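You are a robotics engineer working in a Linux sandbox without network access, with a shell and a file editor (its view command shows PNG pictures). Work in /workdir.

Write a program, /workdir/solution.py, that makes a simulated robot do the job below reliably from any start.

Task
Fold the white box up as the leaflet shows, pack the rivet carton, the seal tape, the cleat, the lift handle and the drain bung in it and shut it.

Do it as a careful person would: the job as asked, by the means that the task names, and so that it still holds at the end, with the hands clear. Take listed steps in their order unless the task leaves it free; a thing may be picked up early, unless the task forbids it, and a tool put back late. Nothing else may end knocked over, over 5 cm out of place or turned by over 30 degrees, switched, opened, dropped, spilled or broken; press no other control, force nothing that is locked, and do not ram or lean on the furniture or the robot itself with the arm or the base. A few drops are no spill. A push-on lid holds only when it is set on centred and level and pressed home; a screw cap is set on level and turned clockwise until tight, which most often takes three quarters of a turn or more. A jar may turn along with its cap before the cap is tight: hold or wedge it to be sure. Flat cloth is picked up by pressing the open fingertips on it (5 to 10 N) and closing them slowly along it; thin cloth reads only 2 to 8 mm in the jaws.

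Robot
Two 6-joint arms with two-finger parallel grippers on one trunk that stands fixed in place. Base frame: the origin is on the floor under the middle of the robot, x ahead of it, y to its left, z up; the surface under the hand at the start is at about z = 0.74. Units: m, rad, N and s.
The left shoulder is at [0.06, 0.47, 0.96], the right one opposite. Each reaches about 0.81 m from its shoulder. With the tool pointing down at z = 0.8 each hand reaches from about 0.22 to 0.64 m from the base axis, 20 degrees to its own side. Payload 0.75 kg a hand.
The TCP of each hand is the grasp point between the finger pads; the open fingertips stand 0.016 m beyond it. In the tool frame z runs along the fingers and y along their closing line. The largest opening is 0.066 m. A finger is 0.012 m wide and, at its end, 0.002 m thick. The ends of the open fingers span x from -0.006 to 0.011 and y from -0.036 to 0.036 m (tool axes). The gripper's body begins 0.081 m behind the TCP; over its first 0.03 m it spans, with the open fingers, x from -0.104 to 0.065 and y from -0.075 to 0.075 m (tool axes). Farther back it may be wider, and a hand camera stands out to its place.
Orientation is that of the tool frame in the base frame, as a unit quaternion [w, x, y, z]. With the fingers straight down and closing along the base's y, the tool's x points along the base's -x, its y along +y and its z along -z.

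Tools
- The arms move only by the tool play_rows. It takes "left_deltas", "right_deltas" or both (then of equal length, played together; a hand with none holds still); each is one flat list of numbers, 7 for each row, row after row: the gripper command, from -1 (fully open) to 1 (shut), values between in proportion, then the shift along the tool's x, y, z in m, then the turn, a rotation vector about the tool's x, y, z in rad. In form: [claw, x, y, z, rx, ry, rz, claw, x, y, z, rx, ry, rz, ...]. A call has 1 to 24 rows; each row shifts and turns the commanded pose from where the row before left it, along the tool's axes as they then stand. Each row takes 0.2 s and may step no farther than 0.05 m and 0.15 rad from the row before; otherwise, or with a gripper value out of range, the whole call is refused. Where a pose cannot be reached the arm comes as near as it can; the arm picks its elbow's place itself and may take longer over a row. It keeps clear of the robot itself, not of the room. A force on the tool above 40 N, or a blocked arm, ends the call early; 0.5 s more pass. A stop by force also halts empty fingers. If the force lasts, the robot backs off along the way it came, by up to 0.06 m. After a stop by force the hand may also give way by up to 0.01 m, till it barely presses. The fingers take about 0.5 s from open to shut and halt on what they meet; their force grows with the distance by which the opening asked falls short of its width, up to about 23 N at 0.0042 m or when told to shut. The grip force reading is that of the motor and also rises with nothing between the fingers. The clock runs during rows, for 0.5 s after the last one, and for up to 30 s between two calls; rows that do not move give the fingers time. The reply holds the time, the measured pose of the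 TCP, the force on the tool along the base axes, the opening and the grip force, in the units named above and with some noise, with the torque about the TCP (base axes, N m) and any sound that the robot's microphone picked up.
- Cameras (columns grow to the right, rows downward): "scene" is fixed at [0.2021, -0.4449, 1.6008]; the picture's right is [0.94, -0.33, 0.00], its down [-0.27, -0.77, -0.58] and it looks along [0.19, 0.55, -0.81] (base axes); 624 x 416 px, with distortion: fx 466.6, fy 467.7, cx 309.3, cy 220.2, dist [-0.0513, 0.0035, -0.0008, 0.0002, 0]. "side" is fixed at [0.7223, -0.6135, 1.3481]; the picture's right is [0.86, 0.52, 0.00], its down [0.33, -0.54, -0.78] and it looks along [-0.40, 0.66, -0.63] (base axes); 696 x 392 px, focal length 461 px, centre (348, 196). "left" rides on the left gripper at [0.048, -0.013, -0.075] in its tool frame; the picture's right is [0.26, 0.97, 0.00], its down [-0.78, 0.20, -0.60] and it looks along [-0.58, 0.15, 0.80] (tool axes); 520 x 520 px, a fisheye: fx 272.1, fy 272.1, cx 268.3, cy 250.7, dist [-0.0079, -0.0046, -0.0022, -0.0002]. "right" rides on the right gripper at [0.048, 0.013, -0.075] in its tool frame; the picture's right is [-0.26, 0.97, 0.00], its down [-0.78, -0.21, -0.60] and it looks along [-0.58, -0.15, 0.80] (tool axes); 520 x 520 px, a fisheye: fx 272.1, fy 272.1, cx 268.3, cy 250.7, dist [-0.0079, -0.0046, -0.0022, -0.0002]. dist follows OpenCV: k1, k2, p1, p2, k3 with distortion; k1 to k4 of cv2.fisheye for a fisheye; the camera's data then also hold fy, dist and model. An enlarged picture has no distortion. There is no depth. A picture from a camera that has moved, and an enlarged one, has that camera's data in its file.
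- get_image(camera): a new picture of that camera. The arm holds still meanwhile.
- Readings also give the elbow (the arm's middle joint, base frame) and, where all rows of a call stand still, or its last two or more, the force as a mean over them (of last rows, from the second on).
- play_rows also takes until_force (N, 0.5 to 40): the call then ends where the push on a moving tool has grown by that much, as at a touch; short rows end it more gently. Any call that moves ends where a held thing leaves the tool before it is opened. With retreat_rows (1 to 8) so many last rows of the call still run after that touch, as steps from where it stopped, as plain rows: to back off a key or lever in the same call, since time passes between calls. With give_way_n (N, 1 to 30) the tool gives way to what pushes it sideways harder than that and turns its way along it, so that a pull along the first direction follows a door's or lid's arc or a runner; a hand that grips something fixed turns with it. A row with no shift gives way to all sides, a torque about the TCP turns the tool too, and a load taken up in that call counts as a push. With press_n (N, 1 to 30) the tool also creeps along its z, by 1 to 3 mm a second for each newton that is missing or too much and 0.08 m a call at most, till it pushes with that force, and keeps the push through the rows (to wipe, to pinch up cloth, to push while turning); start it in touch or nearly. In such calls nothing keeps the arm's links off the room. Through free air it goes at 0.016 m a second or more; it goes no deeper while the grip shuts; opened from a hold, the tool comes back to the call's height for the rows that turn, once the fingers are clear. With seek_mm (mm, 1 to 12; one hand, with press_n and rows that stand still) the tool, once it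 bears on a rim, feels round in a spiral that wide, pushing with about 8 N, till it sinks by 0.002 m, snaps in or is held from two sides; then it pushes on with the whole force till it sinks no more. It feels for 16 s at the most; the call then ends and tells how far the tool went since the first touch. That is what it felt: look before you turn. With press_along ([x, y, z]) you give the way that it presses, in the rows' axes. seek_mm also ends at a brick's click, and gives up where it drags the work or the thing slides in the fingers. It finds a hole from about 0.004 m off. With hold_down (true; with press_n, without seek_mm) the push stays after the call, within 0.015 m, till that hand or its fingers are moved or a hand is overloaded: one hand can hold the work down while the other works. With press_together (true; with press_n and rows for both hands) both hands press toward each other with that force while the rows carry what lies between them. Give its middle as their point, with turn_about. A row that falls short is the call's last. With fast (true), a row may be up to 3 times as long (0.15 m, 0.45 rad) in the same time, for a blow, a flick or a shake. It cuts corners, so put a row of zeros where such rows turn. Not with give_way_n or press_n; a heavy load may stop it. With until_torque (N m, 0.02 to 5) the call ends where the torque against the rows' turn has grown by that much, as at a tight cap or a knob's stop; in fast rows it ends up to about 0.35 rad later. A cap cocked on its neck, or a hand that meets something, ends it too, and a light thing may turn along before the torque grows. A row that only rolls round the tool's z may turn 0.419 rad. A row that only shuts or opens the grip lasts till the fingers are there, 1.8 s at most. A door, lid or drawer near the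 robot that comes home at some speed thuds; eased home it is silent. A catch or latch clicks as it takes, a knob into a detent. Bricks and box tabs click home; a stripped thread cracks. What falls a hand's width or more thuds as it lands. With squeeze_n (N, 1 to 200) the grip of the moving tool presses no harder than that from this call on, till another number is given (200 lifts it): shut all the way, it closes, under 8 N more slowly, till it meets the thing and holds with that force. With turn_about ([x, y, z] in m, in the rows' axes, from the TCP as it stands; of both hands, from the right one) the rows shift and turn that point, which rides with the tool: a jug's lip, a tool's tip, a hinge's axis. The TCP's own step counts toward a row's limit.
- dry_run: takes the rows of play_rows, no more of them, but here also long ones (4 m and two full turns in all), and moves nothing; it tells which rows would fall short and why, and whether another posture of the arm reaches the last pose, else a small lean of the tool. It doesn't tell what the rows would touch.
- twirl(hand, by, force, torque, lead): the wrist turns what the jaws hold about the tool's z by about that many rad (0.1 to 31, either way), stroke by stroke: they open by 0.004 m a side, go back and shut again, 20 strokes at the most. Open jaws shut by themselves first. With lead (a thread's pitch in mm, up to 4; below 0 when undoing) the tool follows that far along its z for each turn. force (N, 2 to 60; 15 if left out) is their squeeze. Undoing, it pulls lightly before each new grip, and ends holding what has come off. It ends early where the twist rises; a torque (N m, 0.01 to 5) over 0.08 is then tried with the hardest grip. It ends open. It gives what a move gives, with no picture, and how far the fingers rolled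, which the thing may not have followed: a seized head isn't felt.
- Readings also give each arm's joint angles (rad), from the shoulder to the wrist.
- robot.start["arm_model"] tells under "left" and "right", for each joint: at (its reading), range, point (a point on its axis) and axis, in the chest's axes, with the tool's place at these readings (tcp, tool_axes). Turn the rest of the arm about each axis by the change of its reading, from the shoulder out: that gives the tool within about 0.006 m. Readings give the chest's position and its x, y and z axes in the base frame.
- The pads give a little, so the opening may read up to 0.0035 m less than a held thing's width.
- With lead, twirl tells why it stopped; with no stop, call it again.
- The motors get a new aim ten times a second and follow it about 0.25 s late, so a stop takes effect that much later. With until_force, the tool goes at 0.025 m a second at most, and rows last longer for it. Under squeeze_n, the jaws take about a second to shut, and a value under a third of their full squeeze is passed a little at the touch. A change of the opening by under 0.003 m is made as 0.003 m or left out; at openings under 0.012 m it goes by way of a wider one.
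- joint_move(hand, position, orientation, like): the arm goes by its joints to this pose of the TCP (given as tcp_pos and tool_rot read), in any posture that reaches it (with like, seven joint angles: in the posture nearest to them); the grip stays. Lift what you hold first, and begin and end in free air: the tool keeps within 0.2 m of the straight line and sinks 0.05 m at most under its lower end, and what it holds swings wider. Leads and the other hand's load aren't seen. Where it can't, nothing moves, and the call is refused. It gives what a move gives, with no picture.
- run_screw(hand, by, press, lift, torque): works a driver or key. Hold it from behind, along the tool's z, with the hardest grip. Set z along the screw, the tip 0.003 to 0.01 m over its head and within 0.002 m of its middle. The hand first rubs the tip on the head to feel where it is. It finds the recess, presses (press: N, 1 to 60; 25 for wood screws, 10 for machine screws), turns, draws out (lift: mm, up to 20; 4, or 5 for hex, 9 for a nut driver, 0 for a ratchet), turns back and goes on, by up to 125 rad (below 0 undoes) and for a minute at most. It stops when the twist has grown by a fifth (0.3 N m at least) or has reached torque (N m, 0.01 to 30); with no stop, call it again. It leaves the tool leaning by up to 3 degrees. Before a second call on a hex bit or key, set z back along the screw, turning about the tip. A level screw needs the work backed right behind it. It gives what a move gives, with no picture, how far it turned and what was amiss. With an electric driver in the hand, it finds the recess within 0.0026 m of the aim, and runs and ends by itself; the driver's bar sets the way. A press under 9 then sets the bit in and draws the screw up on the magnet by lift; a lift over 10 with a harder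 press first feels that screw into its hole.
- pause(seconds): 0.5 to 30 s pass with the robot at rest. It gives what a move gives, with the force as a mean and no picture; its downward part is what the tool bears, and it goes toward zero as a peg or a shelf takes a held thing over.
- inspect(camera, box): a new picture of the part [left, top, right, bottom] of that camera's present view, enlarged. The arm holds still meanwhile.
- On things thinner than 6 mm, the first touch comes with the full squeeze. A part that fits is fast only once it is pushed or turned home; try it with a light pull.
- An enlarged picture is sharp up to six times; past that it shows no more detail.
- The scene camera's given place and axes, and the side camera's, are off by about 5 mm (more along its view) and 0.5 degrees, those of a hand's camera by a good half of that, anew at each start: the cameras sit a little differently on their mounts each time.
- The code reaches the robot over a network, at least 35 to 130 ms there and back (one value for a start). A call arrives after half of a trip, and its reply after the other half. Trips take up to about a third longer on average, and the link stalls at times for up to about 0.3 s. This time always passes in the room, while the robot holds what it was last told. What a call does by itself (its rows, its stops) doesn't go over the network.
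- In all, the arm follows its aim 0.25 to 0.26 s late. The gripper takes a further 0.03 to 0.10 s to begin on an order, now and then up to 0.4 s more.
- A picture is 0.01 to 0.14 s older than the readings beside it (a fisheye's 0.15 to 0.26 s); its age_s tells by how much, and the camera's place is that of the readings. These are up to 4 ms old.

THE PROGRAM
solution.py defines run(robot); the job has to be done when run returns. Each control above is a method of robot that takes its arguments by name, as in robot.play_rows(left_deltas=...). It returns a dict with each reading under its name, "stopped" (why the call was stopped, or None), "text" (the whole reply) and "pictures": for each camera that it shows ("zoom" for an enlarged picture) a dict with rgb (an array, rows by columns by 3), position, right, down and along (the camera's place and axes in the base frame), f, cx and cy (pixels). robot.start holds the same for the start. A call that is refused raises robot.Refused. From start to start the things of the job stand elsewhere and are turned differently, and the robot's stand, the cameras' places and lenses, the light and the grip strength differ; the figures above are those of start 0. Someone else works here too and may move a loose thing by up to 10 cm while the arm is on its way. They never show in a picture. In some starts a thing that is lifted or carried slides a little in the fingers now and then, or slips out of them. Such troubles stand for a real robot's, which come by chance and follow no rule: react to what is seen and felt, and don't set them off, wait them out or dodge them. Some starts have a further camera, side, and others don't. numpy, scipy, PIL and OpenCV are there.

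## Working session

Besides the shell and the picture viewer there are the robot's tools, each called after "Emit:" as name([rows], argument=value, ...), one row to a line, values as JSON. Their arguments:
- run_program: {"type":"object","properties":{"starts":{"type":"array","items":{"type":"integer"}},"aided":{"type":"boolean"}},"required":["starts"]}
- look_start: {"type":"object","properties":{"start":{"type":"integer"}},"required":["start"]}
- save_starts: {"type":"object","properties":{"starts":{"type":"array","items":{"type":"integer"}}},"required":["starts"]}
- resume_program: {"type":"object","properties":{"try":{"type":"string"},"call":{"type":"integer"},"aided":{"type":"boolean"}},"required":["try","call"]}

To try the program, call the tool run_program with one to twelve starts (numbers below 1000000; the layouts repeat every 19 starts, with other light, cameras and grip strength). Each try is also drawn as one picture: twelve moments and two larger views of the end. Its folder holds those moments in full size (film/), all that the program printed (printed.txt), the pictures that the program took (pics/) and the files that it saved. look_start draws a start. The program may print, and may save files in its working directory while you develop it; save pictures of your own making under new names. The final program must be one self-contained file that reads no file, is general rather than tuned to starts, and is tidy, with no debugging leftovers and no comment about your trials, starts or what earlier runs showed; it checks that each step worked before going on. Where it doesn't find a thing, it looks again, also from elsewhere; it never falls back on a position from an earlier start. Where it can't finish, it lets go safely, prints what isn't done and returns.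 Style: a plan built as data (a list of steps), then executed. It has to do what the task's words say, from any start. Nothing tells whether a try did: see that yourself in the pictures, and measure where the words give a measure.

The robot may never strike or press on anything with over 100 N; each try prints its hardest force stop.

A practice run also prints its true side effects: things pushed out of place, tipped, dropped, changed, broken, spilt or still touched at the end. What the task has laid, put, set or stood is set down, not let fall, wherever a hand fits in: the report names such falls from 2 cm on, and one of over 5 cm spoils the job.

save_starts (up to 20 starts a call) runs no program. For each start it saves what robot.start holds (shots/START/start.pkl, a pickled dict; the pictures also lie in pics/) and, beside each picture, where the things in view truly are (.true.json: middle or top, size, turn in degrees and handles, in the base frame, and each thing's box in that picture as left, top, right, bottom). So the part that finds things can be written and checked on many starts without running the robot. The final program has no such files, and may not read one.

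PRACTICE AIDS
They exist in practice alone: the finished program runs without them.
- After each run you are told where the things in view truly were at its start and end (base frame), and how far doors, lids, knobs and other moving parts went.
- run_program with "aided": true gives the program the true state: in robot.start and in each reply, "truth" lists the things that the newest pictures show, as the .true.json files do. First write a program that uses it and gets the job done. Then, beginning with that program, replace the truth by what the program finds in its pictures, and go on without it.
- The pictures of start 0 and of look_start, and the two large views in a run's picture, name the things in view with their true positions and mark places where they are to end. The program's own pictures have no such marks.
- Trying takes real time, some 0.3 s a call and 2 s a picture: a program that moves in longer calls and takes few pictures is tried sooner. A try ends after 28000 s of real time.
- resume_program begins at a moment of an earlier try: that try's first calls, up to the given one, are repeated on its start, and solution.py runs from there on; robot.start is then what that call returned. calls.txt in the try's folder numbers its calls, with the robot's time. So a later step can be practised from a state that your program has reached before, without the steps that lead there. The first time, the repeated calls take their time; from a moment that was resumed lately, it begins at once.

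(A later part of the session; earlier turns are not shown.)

```bash
cd /workdir && ls && wc -l dev/*.py && bash dev/f.sh job shut_box shut_lid stand_back
```

```text
dev
out.txt
pics
runs
shots
solution.py
start0
    17 dev/all.py
   189 dev/base.py
   127 dev/body.py
    24 dev/body0.py
    27 dev/cal0.py
   116 dev/devtools.py
    35 dev/dry.py
    20 dev/e1.py
     5 dev/e10.py
    27 dev/e11.py
    12 dev/e12.py
    12 dev/e13.py
     4 dev/e14.py
    25 dev/e15.py
    25 dev/e15_works.py
    12 dev/e16.py
    20 dev/e2.py
    13 dev/e3.py
    16 dev/e4.py
    22 dev/e5.py
    16 dev/e6.py
    36 dev/e7.py
    30 dev/e8.py
    20 dev/e9.py
    26 dev/ed.py
    21 dev/evs.py
    23 dev/evsight.py
    20 dev/evt.py
    28 dev/evw.py
    14 dev/final.py
    16 dev/fing0.py
    46 dev/fing1.py
    57 dev/flatfit.py
    13 dev/geo0.py
   669 dev/job.py
   311 dev/job_old.py
    18 dev/kin0.py
    14 dev/load.py
     6 dev/mk.py
    14 dev/mont.py
    12 dev/moved.py
   255 dev/moves.py
    17 dev/off.py
    67 dev/packing.py
    11 dev/poses.py
    10 dev/q0.py
    21 dev/rect0.py
     9 dev/rewatch.py
   234 dev/rig.py
    12 dev/sag0.py
    32 dev/sag1.py
    16 dev/sag2.py
    13 dev/sag3.py
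    35 dev/simple.py
    18 dev/t_top.py
    23 dev/t_vis.py
    31 dev/tail.py
   133 dev/things.py
     8 dev/tips.py
     8 dev/tscan.py
   463 dev/vision.py
    39 dev/vt.py
    18 dev/world.py
    21 dev/x1.py
  3652 total
    def shut_box(self):
        if self.box["back"] + self.box["lid"] < 170:
            self.shut_lid()
            self.park("right")
            self.watch("left", shift=0.025, loose=dict.fromkeys(("back", "lid"), (0, 95)))
        require(self.box["back"] + self.box["lid"] >= 170, "the lid does not stay shut")
    def shut_lid(self):
        """Raise the back wall, fold the lid down with the wings inside, tuck the flap in and press the lid home."""
        rig = self.rig

        def lid_angle():
            _, v, z = self.local("left")
            return np.degrees(np.arctan2(76.5 - v, z - 50.6)) + 1.5

        rig.ground.mark(self.loose_things())
        self.make_room(lambda box: [{"left": lid_raise(box)[::3], "right": from_front(box, -100, 40)},
                                    {"left": [lid_push(box, a, 90) for a in (60, 84)],
                                     "right": [flap_push(box, 60, 66, 10), from_front(box, -62, 62)]}])
        self.go("right", from_front(self.box, -100, 40).but(gap=0.05), 0.08)
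        self.go("left", lid_raise(self.box)[0])
        self.watch(*HANDS, loose={"back": (15, 70)})
        box = self.box
        rig.move(right=[from_front(box, *place) for place in ((-100, 100), (-100, 40), (-80, 40))])
        self.box = box.copy({"back": 50, "lid": 38})
        rig.move(speed=0.08, left=lid_raise(box))
        rig.move(speed=0.04, left=[lid_push(box, *step) for step in np.linspace((max(box["lid"], 30), 60), (60, 90), 4)])
        show(f"lid {lid_angle():.0f}"), peek(r=0, cams=["right"])
        require(lid_angle() > 53, "the wings did not go in")
        rig.move(right=[from_front(box, -105, z) for z in (50, 115)])
        lid = lid_angle()
        rig.move(right=flap_push(box, lid, box["flap"], 10))
        rig.settle("right", 0.002, tries=2)
        show(f"ready {lid:.0f}"), peek(r=0, cams=["right"])
        rig.move(speed=0.04, right=[flap_push(box, lid, a) for a in (box["flap"], 82, 98)])
        show("tuck"), peek(r=0, cams=["right"])
        rig.move(speed=0.03, left=lid_push(box, 70, 90, 1), right=from_front(box, -63, 69))
        show("entry"), peek(r=0, cams=["right"])
        for place in ((-61, 60), (-55, 64), (-50, 65), (-45, 66)):  # a flap that lands on the wall is pushed off inwards
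            rig.move(speed=0.02, left=lid_push(box, 78, 90, 1), right=from_front(box, *place))
            show(f"over {lid_angle():.1f}"), peek(r=0, cams=["right"])
            if lid_angle() > 76:
                break
        require(lid_angle() > 76, "the flap does not clear the wall")
        rig.move(speed=0.03, left=lid_push(box, 84, 90, 5), right=from_front(box, -74, 62))
        show(f"in {lid_angle():.0f}"), peek(r=0, cams=["right"])
        require(lid_angle() > 80, "the flap did not go in")
        rig.move(right=[from_front(box, -110, 75), from_front(box, -150, 120).but(gap=0.06)])
        rig.move(speed=0.04, rest=10, left=lid_push(box, 90, 90, 16))
        show("down", "left"), peek(r=0, cams=["right"])
        self.box = box.copy({"back": 88, "lid": 92, "flap": 88})
        self.lift("left", by=0.14)
        rig.wait(3)
    def stand_back(self):
        """Set down what is held, let go and take the hands away."""
        rig = self.rig
        for h in HANDS:
            with contextlib.suppress(Trouble):
                if h in self.taken_at:
                    back = self.taken_at.pop(h).but(gap=0)
                    above = rig.goal[h].but(UP * max(back.p[2] + CARRY - rig.goal[h].p[2], 0))
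                    rig.move(squeeze=7, **{h: [above] + rig.way(h, above, back.but(UP * CARRY)) + [back]})
            with contextlib.suppress(Trouble):
                if np.linalg.norm(rig.goal[h].p - PARK[h].p) > 0.01:
                    self.let_go(h, min(rig.gap(h) + 0.016, OPEN), 0.06)
        if self.box:
            self.box = pitched(self.box, 0)
            self.park()
```

```bash
cd /workdir && cat dev/rig.py
```

```text
# ---------------------------------------------------------------- moving the soft arms
TIP = pose([0.003, 0.0, 0.016], np.eye(3))
FRICTION = np.array([0.005, 0.0125, 0.007, 0.0015, 0.001, 0.0045])
COMPLIANCE = 1 / np.array([250.0, 265.0, 227.0, 40.0, 40.0, 20.0])
OPEN = 0.066


def sag(hand, q):
    """How far the arm's own weight pulls each joint from its aim."""
    t, p, a = chain(hand, q)
    upper, fore, along, across = (np.cross(v, -UP) @ a.T for v in (p[2] - p[1], p[3] - p[2], t[:3, 2], t[:3, 0]))
    outer = fore + 0.06 * along
    return np.array([0, 42.6 * upper[1] + 38.1 * outer[1], 26.6 * outer[2], 11.6 * along[3] - 2.1 * across[3],
                     8.8 * along[4] - 0.9 * across[4], 0]) / 1000


def aim(z, y=None, x=None):
    """Tool axes with the fingers along z and the closing line (or the camera's side) towards y (or x)."""
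    z = unit(z)
    x = unit(np.cross(y, z)) if x is None else unit(x - z * (z @ x))
    return np.column_stack([x, np.cross(z, x), z])


class Goal:
    """Where the fingertips are to be, how far open, and with what force they push on the work."""

    def __init__(self, p, r, gap=None, push=(0, 0, 0)):
        self.p, self.r, self.gap, self.push = np.array(p, float), np.array(r), gap, np.array(push, float)

    def but(self, by=(0, 0, 0), **new):
        return Goal(**{"p": self.p + by, "r": self.r, "gap": self.gap, "push": self.push, **new})

    def towards(self, other, s):
        return Goal(self.p + s * (other.p - self.p), self.r @ rotm(s * rotv(self.r.T @ other.r)),
                    self.gap + s * (other.gap - self.gap), self.push + s * (other.push - self.push))


class Trouble(Exception):
    """A step did not work."""


def require(condition, otherwise):
    if not condition:
        raise Trouble(otherwise)


class Rig:
    """The robot with its calibration: takes true fingertip goals, gives true poses and pictures."""

    def __init__(self, robot):
        self.robot, self.reply = robot, robot.start
        self.cal, self.ground = Calibration(robot.start), Ground()
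        self.lenses = {name: Camera(pic) for name, pic in robot.start["pictures"].items()}
        self.aims, self.goal, self.slide = {}, {}, {}
        self.clicks, self.lost_at = 0, None
        self.trim = {h: np.zeros(3) for h in HANDS}
        for h in HANDS:
            q = self.joints(h)
            self.aims[h], self.goal[h], self.slide[h] = fk(h, q - sag(h, q)), self.here(h), np.zeros(6)
            if np.linalg.norm(rotv(DOWN @ self.aims[h][:3, :3])) < 0.03:
                self.aims[h][:3, :3] = DOWN

    def joints(self, hand):
        return ik(hand, read_pose(self.reply, hand))

    def tip(self, hand):
        return self.cal.tool(hand, self.joints(hand)) @ TIP

    def gap(self, hand):
        return self.reply[hand + "_grip_width"]

    def here(self, hand):
        t = self.tip(hand)
        return Goal(t[:3, 3], t[:3, :3], self.goal[hand].gap if hand in self.goal else self.gap(hand))

    def miss(self, hand):
        return self.goal[hand].p - self.tip(hand)[:3, 3]

    def joints_for(self, hand, goal):
        return self.cal.joints(hand, pose(goal.p, goal.r) @ inv(TIP))

    def rooms(self, **goals):
        arms = {h: (self.joints_for(h, g), OPEN if g.gap is None else g.gap) for h, g in goals.items()}
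        out = rooms(self.ground, arms)
        for h, goal in goals.items():
            if out[h + " joints"] < -0.015:
                out[h + " joints"] -= np.linalg.norm((self.cal.tool(h, arms[h][0]) @ TIP)[:3, 3] - goal.p)
        return out

    def room(self, **paths):
        """The least spare room while the hands go through these goals together."""
        paths = {h: p if isinstance(p, list) else [p] for h, p in paths.items()}
        for h, path in paths.items():
            if np.abs(np.diff([self.joints_for(h, g) for g in path], axis=0)).max(initial=0) > 3:
                return -0.05
        return min(min(self.rooms(**{h: p[min(k, len(p) - 1)] for h, p in paths.items()}).values())
                   for k in range(max(map(len, paths.values()))))

    def row(self, hand, goal, last_q):
        """One row towards a goal, allowing for the joints' sag, friction and give."""
        q = self.joints_for(hand, goal.but(self.trim[hand]))
        self.slide[hand] = np.clip(self.slide[hand] + (q - last_q) / 0.003, -1, 1)
        load = COMPLIANCE * (goal.push @ jacobian(hand, q)[:3])
        step = inv(self.aims[hand]) @ fk(hand, q - sag(hand, q) + FRICTION * self.slide[hand] + load)
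        shift, turn = step[:3, 3], rotv(step[:3, :3])
        shift, turn = shift / max(1, np.linalg.norm(shift) / 0.049), turn / max(1, np.linalg.norm(turn) / 0.149)
        self.aims[hand] = self.aims[hand] @ pose(shift, rotm(turn))
        return [float(np.clip(1 - 2 * goal.gap / OPEN, -1, 1)), *shift.tolist(), *turn.tolist()], q

    def move(self, speed=0.1, rest=0, trims=None, squeeze=200, **paths):
        """Lead the hands through their goals together."""
        todo = self.stations({h: p if isinstance(p, list) else [p] for h, p in paths.items()}, speed)
        todo += todo[-1:] * rest
        q = {h: self.joints_for(h, self.goal[h].but(self.trim[h])) for h in paths}
        for h in paths:
            angles = np.array([q[h]] + [self.joints_for(h, station[h]) for station in todo])
            if np.abs(np.diff(angles, axis=0)).max() > 2:
                raise Trouble(f"the {h} wrist cannot turn that far")
        self.guard(todo)
        self.trim.update(trims or {})
        while todo:
            rows, done = {h + "_deltas": [] for h in paths}, min(len(todo), 24)
            for station, h in itertools.product(todo[:done], paths):
                row, q[h] = self.row(h, station[h], q[h])
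                rows[h + "_deltas"] += row
            self.reply = self.robot.play_rows(squeeze_n=squeeze, **rows)
            self.clicks += self.reply["text"].count("click")
            stop = self.reply["stopped"] or "out of reach" in self.reply["text"] and "a hand could not reach"
            if stop:
                for h in paths:
                    self.aims[h], self.goal[h] = fk(h, self.joints(h) - sag(h, self.joints(h))), self.here(h)
                if "left the tool" not in stop:
                    raise Trouble(stop)
                self.lost_at = self.goal[h].p
                done = int(re.search(r"row (\d+)|$", stop).group(1) or done)
            self.goal.update(todo[done - 1])
            todo = todo[done:]

    def past_deck(self, hand, goal):
        """The goal, moved ahead as far as it takes to clear the robot's deck."""
        return goal.but([max(-self.rooms(**{hand: goal})[hand + " deck"], 0), 0, 0])

    def way(self, hand, a, b):
        """Goals from a to b along which the joints turn evenly, and the height changes evenly."""
        qa, qb = self.joints_for(hand, a), self.joints_for(hand, b)
        n = 1 + int(max(np.linalg.norm(b.p - a.p) / 0.033, np.linalg.norm((qb - qa)[3:]) / 0.12))
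        tips = [self.cal.tool(hand, qa + (qb - qa) * k / n) @ TIP for k in range(1, n)]
        return [Goal([*t[:2, 3], z], t[:3, :3], b.gap) for t, z in zip(tips, np.linspace(a.p[2], b.p[2], n + 1)[1:])] + [b]

    def travel(self, hand, goal, clear, below=0.0, squeeze=200):
        """Go up, over what is in the way (the balls clear, by below more) and down to a goal in free air."""
        start, other = self.goal[hand].but(push=(0, 0, 0)), OTHER[hand]
        best = (-1, None)
        for height in TABLE + below + np.array([0.05, 0.09, 0.13, 0.18, 0.24]):
            a, b = (self.past_deck(hand, g.but(UP * max(height - g.p[2], 0))) for g in (start, goal))
            way = self.way(hand, a, b)
            room = min(self.room(**{hand: way[::2], other: self.goal[other]}), min(
                min(apart(body(hand, self.joints_for(hand, g), OPEN), clear) - 0.025, g.p[2] - TABLE - 0.03) - below
                for g in way[::2]))
            if room > best[0] + 0.002:
                best = room, [a] + way + [goal]
            if room > 0.004:
                break
        self.move(speed=0.2, rest=1, squeeze=squeeze, **{hand: best[1]})
        self.learn_trim(hand)

    def settle(self, hand, within=0.001, axes=(1, 1, 1), tries=4, squeeze=200):
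        """Trim the aim till the free fingertips are at their goal."""
        for _ in range(tries):
            miss = self.miss(hand) * axes
            if np.linalg.norm(miss) < within:
                return
            self.move(trims={hand: np.clip(self.trim[hand] + 0.7 * miss, -0.02, 0.02)}, squeeze=squeeze,
                      **{hand: self.goal[hand]})

    def learn_trim(self, hand):
        self.trim[hand] = self.trim[hand] + 0.4 * self.miss(hand)

    def creep(self, hand, goals):
        """Go through goals in a row, trimming the aim at each, while the joints keep sliding one way."""
        for k, goal in enumerate(goals):
            self.move(speed=0.03, trims={hand: self.trim[hand] + 0.5 * (k > 0) * self.miss(hand)}, **{hand: goal})

    def look(self, name, at=None, radius=None):
        """A calibrated picture, enlarged to a ball round a point if one is given."""
        q, lens = self.joints(name) if name in HANDS else None, self.lenses[name]
        t = self.cal.camera(name, q, lens.t)
        if at is None:
            pic = self.robot.get_image(camera=name)["pictures"][name]
        else:
            size = np.array(lens.rgb.shape[1::-1])
            u = np.clip(lens.lens((at - t[:3, 3]) @ t[:3, :3]), 10, size - 10)
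            k = lens.f[0] * radius / np.linalg.norm(at - t[:3, 3])
            part = np.r_[np.maximum(u - k, 0), np.minimum(u + k, size)]
            pic = self.robot.inspect(camera=name, box=[int(v) for v in part])["pictures"]["zoom"]
        return self.place(View(pic, name, q))

    def place(self, view):
        view.t, view.mount = self.cal.camera(view.name, view.q, self.lenses[view.name].t), self.cal.mount.get(view.name)
        return view

    def roomiest(self, options, enough=0.005):
        """The first of the options (paths by hand) that has room enough, else the one with most."""
        best = (-1, None)
        for paths in options:
            best = max(best, (self.room(**paths), paths), key=first)
            if best[0] > enough:
                break
        return best[1]

    def wait(self, seconds):
        for _ in range(int(np.ceil(seconds / 30))):
            self.reply = self.robot.pause(seconds=max(float(seconds / np.ceil(seconds / 30)), 0.5))

    def stations(self, paths, speed):
        """The hands' goals row by row; a hand whose list is shorter waits at its last."""
        out = [{h: self.goal[h] for h in paths}]
        for k in range(max(map(len, paths.values()))):
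            ends = {h: path[min(k, len(path) - 1)] for h, path in paths.items()}
            legs = {h: (out[-1][h], g.but(gap=out[-1][h].gap if g.gap is None else g.gap)) for h, g in ends.items()}
            n = int(np.ceil(max(max(np.linalg.norm(b.p - a.p) / (0.2 * speed), np.linalg.norm(b.push - a.push) / 6,
                                    np.linalg.norm(rotv(a.r.T @ b.r)) / 0.13, 1) for a, b in legs.values())))
            out += [{h: a.towards(b, j / n) for h, (a, b) in legs.items()} for j in range(1, n + 1)]
        return out[1:]

    def guard(self, stations):
        """Refuse a move that would lead into the table, the deck or the other arm."""
        now = self.rooms(**self.goal)
        for station in stations[::-2]:
            for kind, room in self.rooms(**self.goal | station).items():
                if room < min(TOUCHING.get(kind.split()[-1], -1), now[kind] - 0.002):
                    raise Trouble(f"no room ({kind})")
```

```bash
cd /workdir && cat dev/job.py
```

```text
# ---------------------------------------------------------------- the job
PARK = {"left": Goal([0.26, 0.42, 1.05], DOWN, OPEN), "right": Goal([0.27, -0.40, 1.03], DOWN, OPEN)}
ROLLED = {"front": 90, "top": 81, "inner": 99}
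# Where the hands look from: place, lean, its heading, the camera's side. First round the blank, then over the table.
ROUND_BLANK = {
    "left": [((0, 0.10, 0.20), 0, 0, 180), ((0, 0.12, 0.15), 30, -60, 110), ((0.04, 0.04, 0.14), 30, 20, 120),
             ((0, 0, 0.14), 10, -45, 60), ((-0.05, 0.04, 0.14), 30, -140, 100), ((0, -0.02, 0.18), 10, 120, 220)],
    "right": [((0, -0.24, 0.20), 5, 90, 230), ((0, -0.16, 0.14), 35, 70, 270), ((0.05, -0.20, 0.13), 35, 10, 240),
              ((0, -0.12, 0.13), 50, 70, 150), ((-0.05, -0.18, 0.13), 35, 140, 300), ((0, -0.24, 0.12), 10, 60, 280)]}
OVER_TABLE = {
    "left": [((0.46, 0.08, 0.17), 10, -45, 140)],
    "right": [((0.47, -0.08, 0.17), 15, 45, 100), ((0.55, -0.20, 0.17), 10, 30, 190), ((0.35, -0.22, 0.17), 0, 0, 180)]}


class Job:
    def __init__(self, robot):
        self.rig, self.box, self.taken_at, self.attempt = Rig(robot), None, {}, 0
        self.things = {entry[0]: Thing(*entry) for entry in THINGS}

    # ------------------------------------------------------------ looking
    def tour(self, hand, stations, origin=(0, 0)):
        views = []
        for place, tilt, heading, side in stations:
            goal = Goal(np.add([*origin, TABLE], place), aim(lean(tilt, heading), x=level(side)), OPEN)
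            self.rig.move(speed=0.2, rest=2, **{hand: self.rig.way(hand, self.rig.goal[hand], goal)})
            views.append(self.rig.look(hand))
            self.rig.learn_trim(hand)
        return views

    def survey(self):
        """Find the blank, calibrate arms and cameras on it, and find what else is on the table."""
        rig = self.rig
        rig.move(speed=0.2, **PARK)
        fixed, own = [rig.look(name) for name in rig.lenses if name not in HANDS], []
        rough = find_blank(fixed + [View(rig.robot.start["pictures"]["left"], "left")], [0.4, 0.1], 0.3,
                           np.radians(np.arange(-180, 180, 5)))[1]
        for h, farthest in zip(HANDS, (0.25, 0.16)):
            origin = np.clip(rough.t[:2, 3], (0.34, 0.05), (0.40, farthest))
            views = self.tour(h, ROUND_BLANK[h], origin) + self.tour(h, OVER_TABLE[h])
            rig.cal.mount[h] = find_mount(views, rig.cal.mount[h])
            rig.move(speed=0.2, **{h: PARK[h]})
            own += views
        box, used = rig.cal.add(fixed + own, rough)
        require(min(map(used.count, HANDS)) >= 3, "the blank was not seen well")
        for view in own:
            rig.place(view)
        self.box, overhead = box, Overhead(own)
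        self.note_things(overhead)
        rig.ground.survey(overhead, box, self.loose_things())

    def loose_things(self, but=None):
        return [t for t in self.things.values() if t.t is not None and t is not but]

    def note_things(self, overhead):
        for thing in self.things.values():
            score, t = thing.find(overhead, (0.48, -0.12), 0.3)
            thing.t = t if score > SEEN else None
            note_thing(thing, score, t)

    def pictures(self, hands, margin):
        balls = box_balls(self.box)[:, :3]
        middle = (balls.min(0) + balls.max(0)) / 2
        radius = np.linalg.norm(balls - middle, axis=1).max() + margin
        return [self.rig.look(name) if name in HANDS else self.rig.look(name, middle, radius)
                for name in self.rig.lenses if name in hands or name not in HANDS]

    def watch(self, *hands, shift=0.012, loose=None):
        """Fit the box to new pictures from the fixed cameras and these hands."""
        box, views = self.box.copy(), self.pictures(hands, shift)
        matched, sought = locate(box, views, shift, loose or {})
        compare(box, views, matched, sought, loose)
        require(matched.sum() > max(60, 0.3 * sought.sum()), "the box is not seen where it should be")
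        self.box = box

    def find_box(self, creases):
        """Look for the box with both hands, from one side after another."""
        loose = {name: (-30 if "ear" in name else -4, 100) for name in creases}
        for heading in (0, 50, -50):
            x, y = np.clip(self.box.t[:2, 3], (0.3, 0.05), (0.42, 0.3))
            self.tour("left", [((x, y + 0.1, 0.25), 15, -60, 150 + heading)])
            self.tour("right", [((x, y - 0.22, 0.2), 30, 70, 250 + heading)])
            with contextlib.suppress(Trouble):
                return self.watch(*HANDS, shift=0.13, loose=loose)
        raise Trouble("the box was not found")

    # ------------------------------------------------------------ small moves
    def local(self, hand):
        """The fingertips in the box's axes (mm)."""
        return (self.rig.tip(hand)[:3, 3] - [*self.box.t[:2, 3], TABLE]) @ rz(self.box.yaw) * 1000

    def go(self, hand, goal, above=0.0):
        """Travel to a place in free air; the other hand gives way if it is idle."""
        rig, other = self.rig, self.rig.goal[OTHER[hand]]
        if other.gap > 0.02 and not other.push.any() and rig.rooms(**rig.goal | {hand: goal})["the other arm"] < 0.02:
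            rig.travel(OTHER[hand], PARK[OTHER[hand]], box_balls(self.box))
        rig.travel(hand, goal.but(UP * above, push=(0, 0, 0)), box_balls(self.box))

    def go_alone(self, hand, goal):
        self.park(OTHER[hand])
        self.go(hand, goal)

    def park(self, *hands):
        for h in hands or HANDS:
            if np.linalg.norm(self.rig.goal[h].p - PARK[h].p) > 0.01:
                self.go(h, PARK[h])

    def press(self, **goals):
        for h, goal in goals.items():
            self.go(h, goal, 0.012)
            self.rig.settle(h, 0.002, tries=2)
        self.rig.move(speed=0.04, **goals)

    def hold(self, goal):
        if np.linalg.norm(goal.p - self.rig.goal["right"].p) > 0.012:
            self.press(right=goal)

    def lift(self, *hands, by=0.05):
        self.rig.move(rest=1, **{h: [self.rig.here(h), self.rig.here(h).but(UP * by)] for h in hands})

    def take(self, hand, goal, gap, thick=BOARD):
        """Come in with open jaws and shut them on board of that thickness."""
        self.rig.move(speed=0.07, **{hand: goal.but(gap=gap)})
        require(np.linalg.norm(self.rig.miss(hand)) < 0.009, "the fingers met something")
        self.rig.settle(hand, 0.002, tries=2)
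        self.rig.move(rest=2, **{hand: goal})
        require(0.3 * thick < self.rig.gap(hand) < thick + 0.003, "the fingers missed the board")

    def let_go(self, hand, gap, back=0.04):
        rig = self.rig
        here = rig.here(hand).but(gap=gap)
        rig.move(rest=1, **{hand: [here] * 3 + [rig.past_deck(hand, backed(here, k * back)) for k in (0.5, 1)]})

    def hold_tray(self):
        if np.linalg.norm(wall_grip(self.box).p - self.rig.goal["right"].p) > 0.02:
            self.go("right", backed(wall_grip(self.box), 0.055, 0.04))
            self.watch("right")
            self.take("right", wall_grip(self.box), 0.04, 3 * BOARD)
            self.rig.move(right=self.rig.goal["right"].but(push=-4 * UP))

    def leave_tray(self):
        if np.linalg.norm(wall_grip(self.box).p - self.rig.goal["right"].p) < 0.02:
            self.let_go("right", 0.03, 0.06)

    # ------------------------------------------------------------ making room
    def best_place(self, paths, things, rising, needed, wanted=0.006):
        """The place for the box, near where it lies, that leaves most room."""
        rig, now = self.rig, np.array([*self.box.t[:2, 3], self.box.yaw])
        states = [self.box] + [self.box.copy({rising: angle}) for angle in (20, 40) if rising]
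        shape = np.unique(np.vstack([box_balls(box.put(0, 0, 0), 0.015) for box in states]), axis=0)

        def merit(p, least):
            cost, balls = 0.012 * np.linalg.norm((p - now) * [1, 1, 0.15]), shape.copy()
            balls[:, :2] = shape[:, :2] @ rz(p[2])[:2, :2].T + p[:2]
            clear = min(rig.ground.room(balls), off_deck(balls))
            room = wanted if p is now else min(wanted, clear - 0.003, 5 * clear)
            if rising:
                room = min(room, off_deck(balls) - 0.009)
            for thing in things:
                room = min(room, 0.2 * (cdist(balls[:, :2], thing.t[None, :2, 3]).min() - 0.06))
            for path in paths(self.box.put(*p)) if room - cost > least else ():
                room = min(room, rig.room(**path)) if room - cost > least else room
            return room - cost

        stay = merit(now, -1)
        best = max(stay + 0.002, needed), now
        if stay < 0.001:
            grid = list(itertools.product(np.arange(0.30, 0.47, 0.03), np.arange(0.06, 0.31, 0.04), (-0.4, -0.2, 0, 0.2)))
            steps = np.array(list(itertools.product((-1, 0, 1), repeat=3))) * [0.01, 0.014, 0.07]
            for k in range(3):
                for p in best[1] + steps / k if k else np.array(grid):
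                    best = max(best, (merit(p, best[0]), p), key=first)
            note_place(stay, best, paths)
        return self.box.put(*best[1])

    def make_room(self, paths, things=(), rising=None, needed=-1):
        """Bring the box to where there is room for the hands' paths, for taking these things and for a rising panel."""
        for attempt in range(7):
            step = difference(self.best_place(paths, things, rising, needed).t, self.box.t)
            length = np.linalg.norm(step * [1, 1, 1, 0, 0, 0.15])
            if length < 0.008:
                return
            way = [self.box.put(*(self.box.t[:2, 3] + k * step[:2]), self.box.yaw + k * step[5]) for k in np.linspace(0, 1, 6)]
            sides = [s for s in SIDES if self.box[SIDES[s]] > 75]
            self.leave_tray()
            self.drag(way, sides) if sides else self.slide(way, length, 5 + 1.5 * attempt)

    def slide(self, way, length, force):
        """Slide the flat blank with both hands pressing on it, as far as they have room; it follows them only in part."""
        rig = self.rig
        for count in (6, 4, 3):
            pads = {h: rig.roomiest({h: [pad(box, h, u, v, tilt, skew) for box in way[:count]]} for v in vs for skew in (0, -20, 20)
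                                    for tilt in (20, 32, 44) for u in (0, -60, 70))[h]
                    for h, vs in zip(HANDS, ((150, 40), (-155, -100)))}
            if rig.room(**pads) > -0.002:
                break
        self.press(**{h: pads[h][0] for h in HANDS})
        drag = {h: force * unit(pads[h][-1].p - pads[h][0].p) for h in HANDS}
        rig.move(speed=0.14, **{h: [g.but(0.08 * (g.p - pads[h][0].p), push=g.push + drag[h]) for g in pads[h][1:]] for h in HANDS})
        self.box = way[count // 2]
        self.lift(*HANDS, by=0.08)
        self.watch(*HANDS, shift=0.025 + 0.55 * length)

    def drag(self, way, sides):
        """Move the box by one of its upright sides."""
        self.park("right")
        paths = ([side_grip(box, s, tilt).but(gap=0.034) for box in way] for tilt in (0, 20) for s in sides)
        path = self.rig.roomiest({"left": [backed(p[0], 0.05)] + p + [backed(p[-1], 0.05)]} for p in paths)["left"]
        self.go("left", path[0])
        self.take("left", path[1].but(gap=0), 0.034)
        self.rig.move(left=[g.but(UP * 0.001, gap=0) for g in path[1:-1]])
        self.box = way[-1]
        self.let_go("left", 0.034, 0.09)
        self.watch("left", shift=0.025)

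    # ------------------------------------------------------------ folding
    def fold_side(self, s):
        if self.box[SIDES[s]] < 3:
            self.start_side(s)
        if self.box[SIDES[s]] < 14:
            self.wedge_side(s)
        if self.box[SIDES[s]] < 82:
            self.raise_side(s)

    def start_side(self, s):
        """Pinch the side's front ear by its edges and roll it up, so that the side stays off the table."""
        rig, name = self.rig, SIDES[s]
        self.make_room(lambda box: [{"left": [ear_pinch(box, s, 105, -166, 50, 0)] + ear_roll(box, s, (25, 48))},
                                    side_hands(box, s)], rising=name)
        self.park("right")
        self.go("left", ear_pinch(self.box, s, 105, -166, 50, 0), 0.014)
        self.watch("left")
        box, slit = self.box, (102.3, 103.4, 101.2)[self.attempt % 3]
        rig.move(speed=0.03, left=ear_pinch(box, s, 105, -164, 50, 0))
        rig.creep("left", [ear_pinch(box, s, slit, v, 50, 0) for v in (-158, -153, -149, -145, -141, -136, -130)])
        rig.move(speed=0.03, left=ear_pinch(box, s, slit, -129.5, 50))
        show("notch", "left")
        rig.move(speed=0.06, rest=3, left=[ear_pinch(box, s, 104).but(gap=0.028)] * 2 + ear_roll(box, s, [5], 8)
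                 + ear_roll(box, s, (12, 24, 36, 48), 17))
        show("roll", "left"), peek(r=0, cams=["left"])
        rig.move(speed=0.06, rest=1, left=ear_roll(box, s, [38], 10) + ear_roll(box, s, [28])
                 + [ear_roll(box, s, [22])[0].but(gap=0.048)])
        self.box[name] = 20
        self.go("left", side_push(self.box, s, 20, 20), 0.05)
        self.watch("left", shift=0.045, loose={name: (0, 40)})
        require(self.box[name] > 1, "the side did not come off the table")

    def wedge_side(self, s):
        """Bend the side up far enough for an upright finger to push it."""
        rig, name, start = self.rig, SIDES[s], self.box[SIDES[s]]
        self.make_room(lambda box: [{"left": [side_wedge(box, s, start, 8), side_wedge(box, s, 50)], "right": front_pins(box)[0]}])
        box = self.box
        self.press(left=side_wedge(box, s, start, 8, 0, -2), right=front_pins(box)[0])
        rig.move(speed=0.03, rest=3, left=[side_wedge(box, s, start, 0, 9, -2)]
                 + [side_wedge(box, s, a, 0, 10, 4) for a in np.linspace(start, 52, 5)])
        show("wedge"), peek(r=0, cams=["left"])
        rig.move(left=[side_wedge(box, s, 25), side_wedge(box, s, 25, 25)])
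        self.box[name] = 22
        self.lift("left")
        self.watch("left", shift=0.025, loose={name: (0, 40)})
        require(self.box[name] > 12, "the side did not bend up")

    def raise_side(self, s):
        """Push the side over, well past upright, so that it springs back to upright."""
        rig, name, start = self.rig, SIDES[s], min(self.box[SIDES[s]], 80)
        self.make_room(lambda box: [side_hands(box, s)], rising=name)
        self.go("left", side_push(self.box, s, start, 12), 0.04)
        self.hold(front_pins(self.box)[0])
        rig.move(speed=0.07, left=[side_push(self.box, s, start, 12)]
                 + [side_push(self.box, s, a) for a in np.linspace(start, 155, 10)])
        for angle in range(159, 176, 4):
            u, _, z = self.local("left")
            if np.degrees(np.arctan2(z - 3.3, abs(u) - 68.5)) < 147:
                rig.move(rest=2, left=side_push(self.box, s, angle))
        rig.wait(2)
        show("over", "left"), peek()
        rig.move(speed=0.08, left=[side_push(self.box, s, a, 4) for a in (125, 105, 86)] + [side_push(self.box, s, 70, 10)])
< truncated lines 279-391 >
...and_lid(self):
        """Tip the tray so that the flap comes off the table, and lift the lid by it till the back wall's crease gives."""
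        rig = self.rig

        def paths(box):
            flap = flap_turn(pitched(box, 19), [(0, 0, 0)])[0]
            return [{"right": [wall_grip(box), wall_grip(pitched(box, 22))], "left": [backed(flap, 0.04, 0.064), flap]},
                    {"right": wall_grip(box), "left": flap_turn(box, [(35, 0, 0), (60, 7, 0), (90, 14, 0)])}]

        if self.box["back"] < 28:
            self.make_room(paths, rising="back")
            self.hold_tray()
            flat, back = self.box, self.box["back"]
            rig.move(rest=1, right=[wall_grip(pitched(flat, a)).but(push=-3 * UP) for a in (7, 15, 22)])
            self.box = pitched(flat, 20)
            self.go("left", backed(flap_turn(self.box, [(back, 0, 0)])[0], 0.04, 0.064))
            self.watch("left", loose={"back": (back - 12, back + 12)})
            self.take("left", flap_turn(self.box, [self.box.lid_angles])[0], 0.064)
            steps = [(pitched(self.box, 19 - 19 * k), (35 * k, 0, 0)) for k in (0.33, 0.66, 1)]
            rig.move(right=[wall_grip(box).but(push=-4 * UP) for box, _ in steps],
                     left=[flap_turn(box, [angles])[0] for box, angles in steps])
            self.box = pitched(self.box, 0)
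            rig.move(rest=12, left=flap_turn(self.box, np.linspace((35, 0, 0), (90, 14, 0), 6)))
            rig.move(left=flap_turn(self.box, np.linspace((90, 14, 0), (45, 0, 0), 5)))
            self.box["back"] = 40
            self.let_go("left", 0.05)
            self.watch("left", loose={"back": (0, 80)})
        require(self.box["back"] > 26, "the lid does not stay off the table")

    def fold_wing(self, s):
        """Turn the wing in by its faces."""
        rig, name = self.rig, SIDES[s] + " wing"

        def path(box, count):
            return wing_turn(box, s, np.linspace(box[name], 138, count))

        if self.box[name] < 60:
            self.make_room(lambda box: [{"right": wall_grip(box), "left": [backed(path(box, 1)[0], 0.05, 0.05)] + path(box, 4)}])
            self.hold_tray()
            self.go("left", backed(path(self.box, 1)[0], 0.05, 0.05))
            self.watch("left", loose={"back": (20, 65)})
            self.take("left", path(self.box, 1)[0], 0.05)
            rig.move(speed=0.07, rest=8, left=path(self.box, 9))
            rig.move(speed=0.07, left=wing_turn(self.box, s, (120, 105, 90, 78)))
            self.box[name] = 75
            self.let_go("left", 0.025, 0.06)
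            self.watch("left", loose={"back": (20, 65), name: (0, 110)})
        require(self.box[name] > 55, "the wing does not stay up")

    def crease_wing(self, s):
        """Pinch the wing down on the lid, rolling the hand so that nothing has to slide; it springs back to square."""
        rig, name = self.rig, SIDES[s] + " wing"

        def path(box):
            return wing_pinch(box, s, ((74, 38), (95, 24), (116, 4), (132, -12), (143, -18), (165, 0)))

        self.fold_wing(s)
        if self.box[name] < 88:
            self.make_room(lambda box: [{"right": wall_grip(box), "left": [backed(path(box)[0], 0.105, OPEN)] + path(box)[::2]}])
            self.hold_tray()
            self.go("left", backed(path(self.box)[0], 0.105, OPEN))
            self.watch("left", loose={"back": (20, 65)})
            rig.move(speed=0.07, left=path(self.box)[0].but(gap=OPEN))
            rig.settle("left", 0.002, tries=2)
            rig.move(speed=0.05, rest=14, left=path(self.box)[:1] * 2 + path(self.box))
            show(name, "left"), peek(0, 100, 0.16, w=80)
            rig.move(speed=0.07, left=wing_pinch(self.box, s, ((145, 8), (125, 17), (105, 25), (85, 32)), 8))
            self.box[name] = 93
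            self.let_go("left", OPEN, 0.105)
            self.watch("left", loose={"back": (20, 65), name: (50, 110)})
        require(self.box[name] >= 88, "the wing does not stay square")

    def fold_flap(self):
        """Turn the flap up by its faces. It stays short of square: its spring is what holds the lid shut."""
        rig = self.rig

        def path(box, count):
            return flap_turn(box, np.linspace(box.lid_angles, (35, 0, 118), count))

        if self.box["flap"] < 55:
            self.make_room(lambda box: [{"right": wall_grip(box), "left": [backed(path(box, 1)[0], 0.04, 0.05)] + path(box, 4)}])
            self.hold_tray()
            self.go("left", backed(path(self.box, 1)[0], 0.04, 0.05))
            self.watch("left", loose={"back": (15, 65)})
            self.take("left", path(self.box, 1)[0], 0.05)
            rig.move(rest=12, left=path(self.box, 9))
            rig.move(left=flap_turn(self.box, np.linspace((35, 0, 118), (42, 0, 66), 5)))
            self.box["flap"] = 66
            self.let_go("left", 0.03)
            self.watch("left", loose={"back": (10, 80), "flap": (0, 110)})
        self.leave_tray()
        require(self.box["flap"] > 50, "the flap does not stay up")

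    # ------------------------------------------------------------ packing
    def ready_tray(self):
        """Bring the tray within the right hand's reach, if there is room for it."""
        self.make_room(lambda box: [slot_reach(box, "right", thing) for thing in self.things.values()],
                       self.loose_things(), needed=-0.004)
        self.park()

    def seek_thing(self, thing, near=None):
        """Look for a thing where it should be, then all over the table; tells whether it was seen."""
        if near is not None and self.look_at(thing, near):
            return True
        views = []
        for h in HANDS:
            self.park()
            views += self.tour(h, OVER_TABLE[h])
        self.note_things(Overhead(views))
        return thing.t is not None and self.look_at(thing, thing.t[:3, 3])

    def look_at(self, thing, near):
        (hand, goal), = self.rig.roomiest({h: look_down(h, near, tilt)} for tilt in (0, 20, 40) for h in HANDS[::-1]).items()
        self.go_alone(hand, goal)
        return self.sight(thing, hand, near)

    def sight(self, thing, hand, near):
        score, t = thing.find(Overhead([self.rig.look(hand)]), near, 0.12)
        thing.t = t if score > thing.sure else None
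        note_thing(thing, score, t)
        return score > thing.sure

    def pack(self, name):
        rig, thing = self.rig, self.things[name]
        for _ in range(8):
            require(thing.t is not None or self.seek_thing(thing), f"the {name} was not found")
            rig.ground.mark(self.loose_things())
            self.make_room(lambda box: [rig.roomiest(slot_reach(box, h, thing) for h in HANDS)], [thing])
            rig.ground.mark(self.loose_things(but=thing))
            planned, (hand, grip, place) = thing.t, Packer(rig, self.box, thing).plan()
            print("   plan", hand, grip, in_tray(self.box, place))
            hover = backed(grasp(thing, planned, *grip), 0.05, OPEN).but(UP * np.interp(grip[1], [-56, -20], [0.11, 0.04]))
            self.go_alone(hand, hover)
            if not self.sight(thing, hand, planned[:3, 3]):
                require(self.seek_thing(thing, planned[:3, 3]), f"the {name} was not found")
                self.go_alone(hand, hover)
            if thing.align(planned):
                self.shift(thing, hand, grip, place)
                if in_tray(self.box, thing.t):
                    del self.things[name]
                    return
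        raise Trouble(f"the {name} could not be held")

    def shift(self, thing, hand, grip, place):
        """Take a thing and set it down at a place; if it is lost on the way, see where it went."""
        rig, width, squeeze = self.rig, thing.width(grip[0]), thing.squeeze
        take, drop = grasp(thing, thing.t, *grip), grasp(thing, place, *grip[:2], 0, *grip[3:]).but(gap=0)
        drawn = len(grip) > 3
        lift = UP * (0.001 if drawn else CARRY)

        def held():
            return bool(0.4 * width < rig.gap(hand) < width + (0.024 if drawn else 0.012))

        def lower(goal):
            rig.settle(hand, 0.0015, tries=2, squeeze=squeeze)
            rig.move(speed=0.05, squeeze=squeeze, **{hand: goal})
            for _ in range(2):
                if rig.miss(hand)[2] < -0.003 and rig.reply[hand + "_ft_force"][2] < 6:
                    rig.settle(hand, axes=UP, tries=1, squeeze=squeeze)

        rig.move(**{hand: take.but(UP * 0.028)})
        lower(take)
        show("take", hand)
        require(rig.miss(hand)[2] > -0.007, "the fingers met something")
        rig.move(rest=7, squeeze=squeeze, **{hand: take.but(gap=0)})
        self.taken_at[hand], rig.lost_at = take, take.p
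        show("shut", hand)
        for path in ([take.but(lift, gap=0)], rig.way(hand, take.but(lift), drop.but(lift))):
            if held():
                rig.move(speed=0.12, squeeze=squeeze, **{hand: path})
        if held() and in_tray(self.box, place):
            slot = inv(self.box.t) @ place
            self.watch(hand, shift=0.035)
            place = self.box.t @ slot
            drop = grasp(thing, place, *grip[:2]).but(gap=0)
            rig.move(squeeze=squeeze, **{hand: drop.but(UP * CARRY)})
        if held():
            lower(drop)
        show("drop", hand)
        arrived = held()
        del self.taken_at[hand]
        here = rig.here(hand).but(gap=min(rig.gap(hand) + 0.007, OPEN))
        rig.move(**{hand: [here] * 4 + [here.but(UP * (drop.p[2] + CARRY - here.p[2]))]})
        thing.t, thing.fell = place, thing.fell or not arrived
        if not arrived and not self.seek_thing(thing, rig.lost_at):
            require(in_tray(self.box, pose(rig.lost_at, DOWN), 0.03), f"the {thing.name} was lost")
            thing.t = self.box.t

    # ------------------------------------------------------------ shutting
    def shut_box(self):
        if self.box["back"] + self.box["lid"] < 170:
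            self.shut_lid()
            self.park("right")
            self.watch("left", shift=0.025, loose=dict.fromkeys(("back", "lid"), (0, 95)))
        require(self.box["back"] + self.box["lid"] >= 170, "the lid does not stay shut")

    def shut_lid(self):
        """Raise the back wall, fold the lid down with the wings inside, tuck the flap in and press the lid home."""
        rig = self.rig

        def lid_angle():
            _, v, z = self.local("left")
            return np.degrees(np.arctan2(76.5 - v, z - 50.6)) + 1.5

        rig.ground.mark(self.loose_things())
        self.make_room(lambda box: [{"left": lid_raise(box)[::3], "right": from_front(box, -100, 40)},
                                    {"left": [lid_push(box, a, 90) for a in (60, 84)],
                                     "right": [flap_push(box, 60, 66, 10), from_front(box, -62, 62)]}])
        self.go("right", from_front(self.box, -100, 40).but(gap=0.05), 0.08)
        self.go("left", lid_raise(self.box)[0])
        self.watch(*HANDS, loose={"back": (15, 70)})
        box = self.box
        rig.move(right=[from_front(box, *place) for place in ((-100, 100), (-100, 40), (-80, 40))])
        self.box = box.copy({"back": 50, "lid": 38})
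        rig.move(speed=0.08, left=lid_raise(box))
        rig.move(speed=0.04, left=[lid_push(box, *step) for step in np.linspace((max(box["lid"], 30), 60), (60, 90), 4)])
        show(f"lid {lid_angle():.0f}"), peek(r=0, cams=["right"])
        require(lid_angle() > 53, "the wings did not go in")
        rig.move(right=[from_front(box, -105, z) for z in (50, 115)])
        lid = lid_angle()
        rig.move(right=flap_push(box, lid, box["flap"], 10))
        rig.settle("right", 0.002, tries=2)
        show(f"ready {lid:.0f}"), peek(r=0, cams=["right"])
        rig.move(speed=0.04, right=[flap_push(box, lid, a) for a in (box["flap"], 82, 98)])
        show("tuck"), peek(r=0, cams=["right"])
        rig.move(speed=0.03, left=lid_push(box, 70, 90, 1), right=from_front(box, -63, 69))
        show("entry"), peek(r=0, cams=["right"])
        for place in ((-61, 60), (-55, 64), (-50, 65), (-45, 66)):  # a flap that lands on the wall is pushed off inwards
            rig.move(speed=0.02, left=lid_push(box, 78, 90, 1), right=from_front(box, *place))
            show(f"over {lid_angle():.1f}"), peek(r=0, cams=["right"])
            if lid_angle() > 76:
                break
        require(lid_angle() > 76, "the flap does not clear the wall")
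        rig.move(speed=0.03, left=lid_push(box, 84, 90, 5), right=from_front(box, -74, 62))
        show(f"in {lid_angle():.0f}"), peek(r=0, cams=["right"])
        require(lid_angle() > 80, "the flap did not go in")
        rig.move(right=[from_front(box, -110, 75), from_front(box, -150, 120).but(gap=0.06)])
        rig.move(speed=0.04, rest=10, left=lid_push(box, 90, 90, 16))
        show("down", "left"), peek(r=0, cams=["right"])
        self.box = box.copy({"back": 88, "lid": 92, "flap": 88})
        self.lift("left", by=0.14)
        rig.wait(3)

    # ------------------------------------------------------------ when a step has failed
    def stand_back(self):
        """Set down what is held, let go and take the hands away."""
        rig = self.rig
        for h in HANDS:
            with contextlib.suppress(Trouble):
                if h in self.taken_at:
                    back = self.taken_at.pop(h).but(gap=0)
                    above = rig.goal[h].but(UP * max(back.p[2] + CARRY - rig.goal[h].p[2], 0))
                    rig.move(squeeze=7, **{h: [above] + rig.way(h, above, back.but(UP * CARRY)) + [back]})
            with contextlib.suppress(Trouble):
                if np.linalg.norm(rig.goal[h].p - PARK[h].p) > 0.01:
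                    self.let_go(h, min(rig.gap(h) + 0.016, OPEN), 0.06)
        if self.box:
            self.box = pitched(self.box, 0)
            self.park()


FRONT, LID = list(ROLLED), ["back", "lid", "flap"]
# Each step: what it is, how it is done and with what, and the creases that it may have moved if it fails.
PLAN = [
    ("find the blank and the things", Job.survey, (), []),
    *[(f"fold the {SIDES[s]} side up", Job.fold_side, (s,), [SIDES[s], ear_name(s, -1), ear_name(s, 1)]) for s in (1, -1)],
    *[(f"fold the {ear_name(*ear)} in", Job.fold_ear, ear, [ear_name(*ear)]) for ear in ((-1, 1), (1, 1), (1, -1), (-1, -1))],
    ("raise the front wall", Job.raise_front, (), ["front"]),
    ("roll the inner wall over", Job.roll_front, (), FRONT),
    ("press the tabs home", Job.lock_front, (), FRONT),
    ("lift the lid off the table", Job.stand_lid, (), ["back"]),
    *[(f"{verb} the {SIDES[s]} wing", step, (s,), ["back", SIDES[s] + " wing"])
      for s in (1, -1) for verb, step in (("fold", Job.fold_wing), ("crease", Job.crease_wing))],
    ("fold the flap", Job.fold_flap, (), LID),
    ("bring the tray near the things", Job.ready_tray, (), []),
    *[(f"pack the {entry[0]}", Job.pack, entry[:1], []) for entry in THINGS],
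    ("shut the lid", Job.shut_box, (), LID),
    ("take the hands away", Job.park, (), []),
]
```

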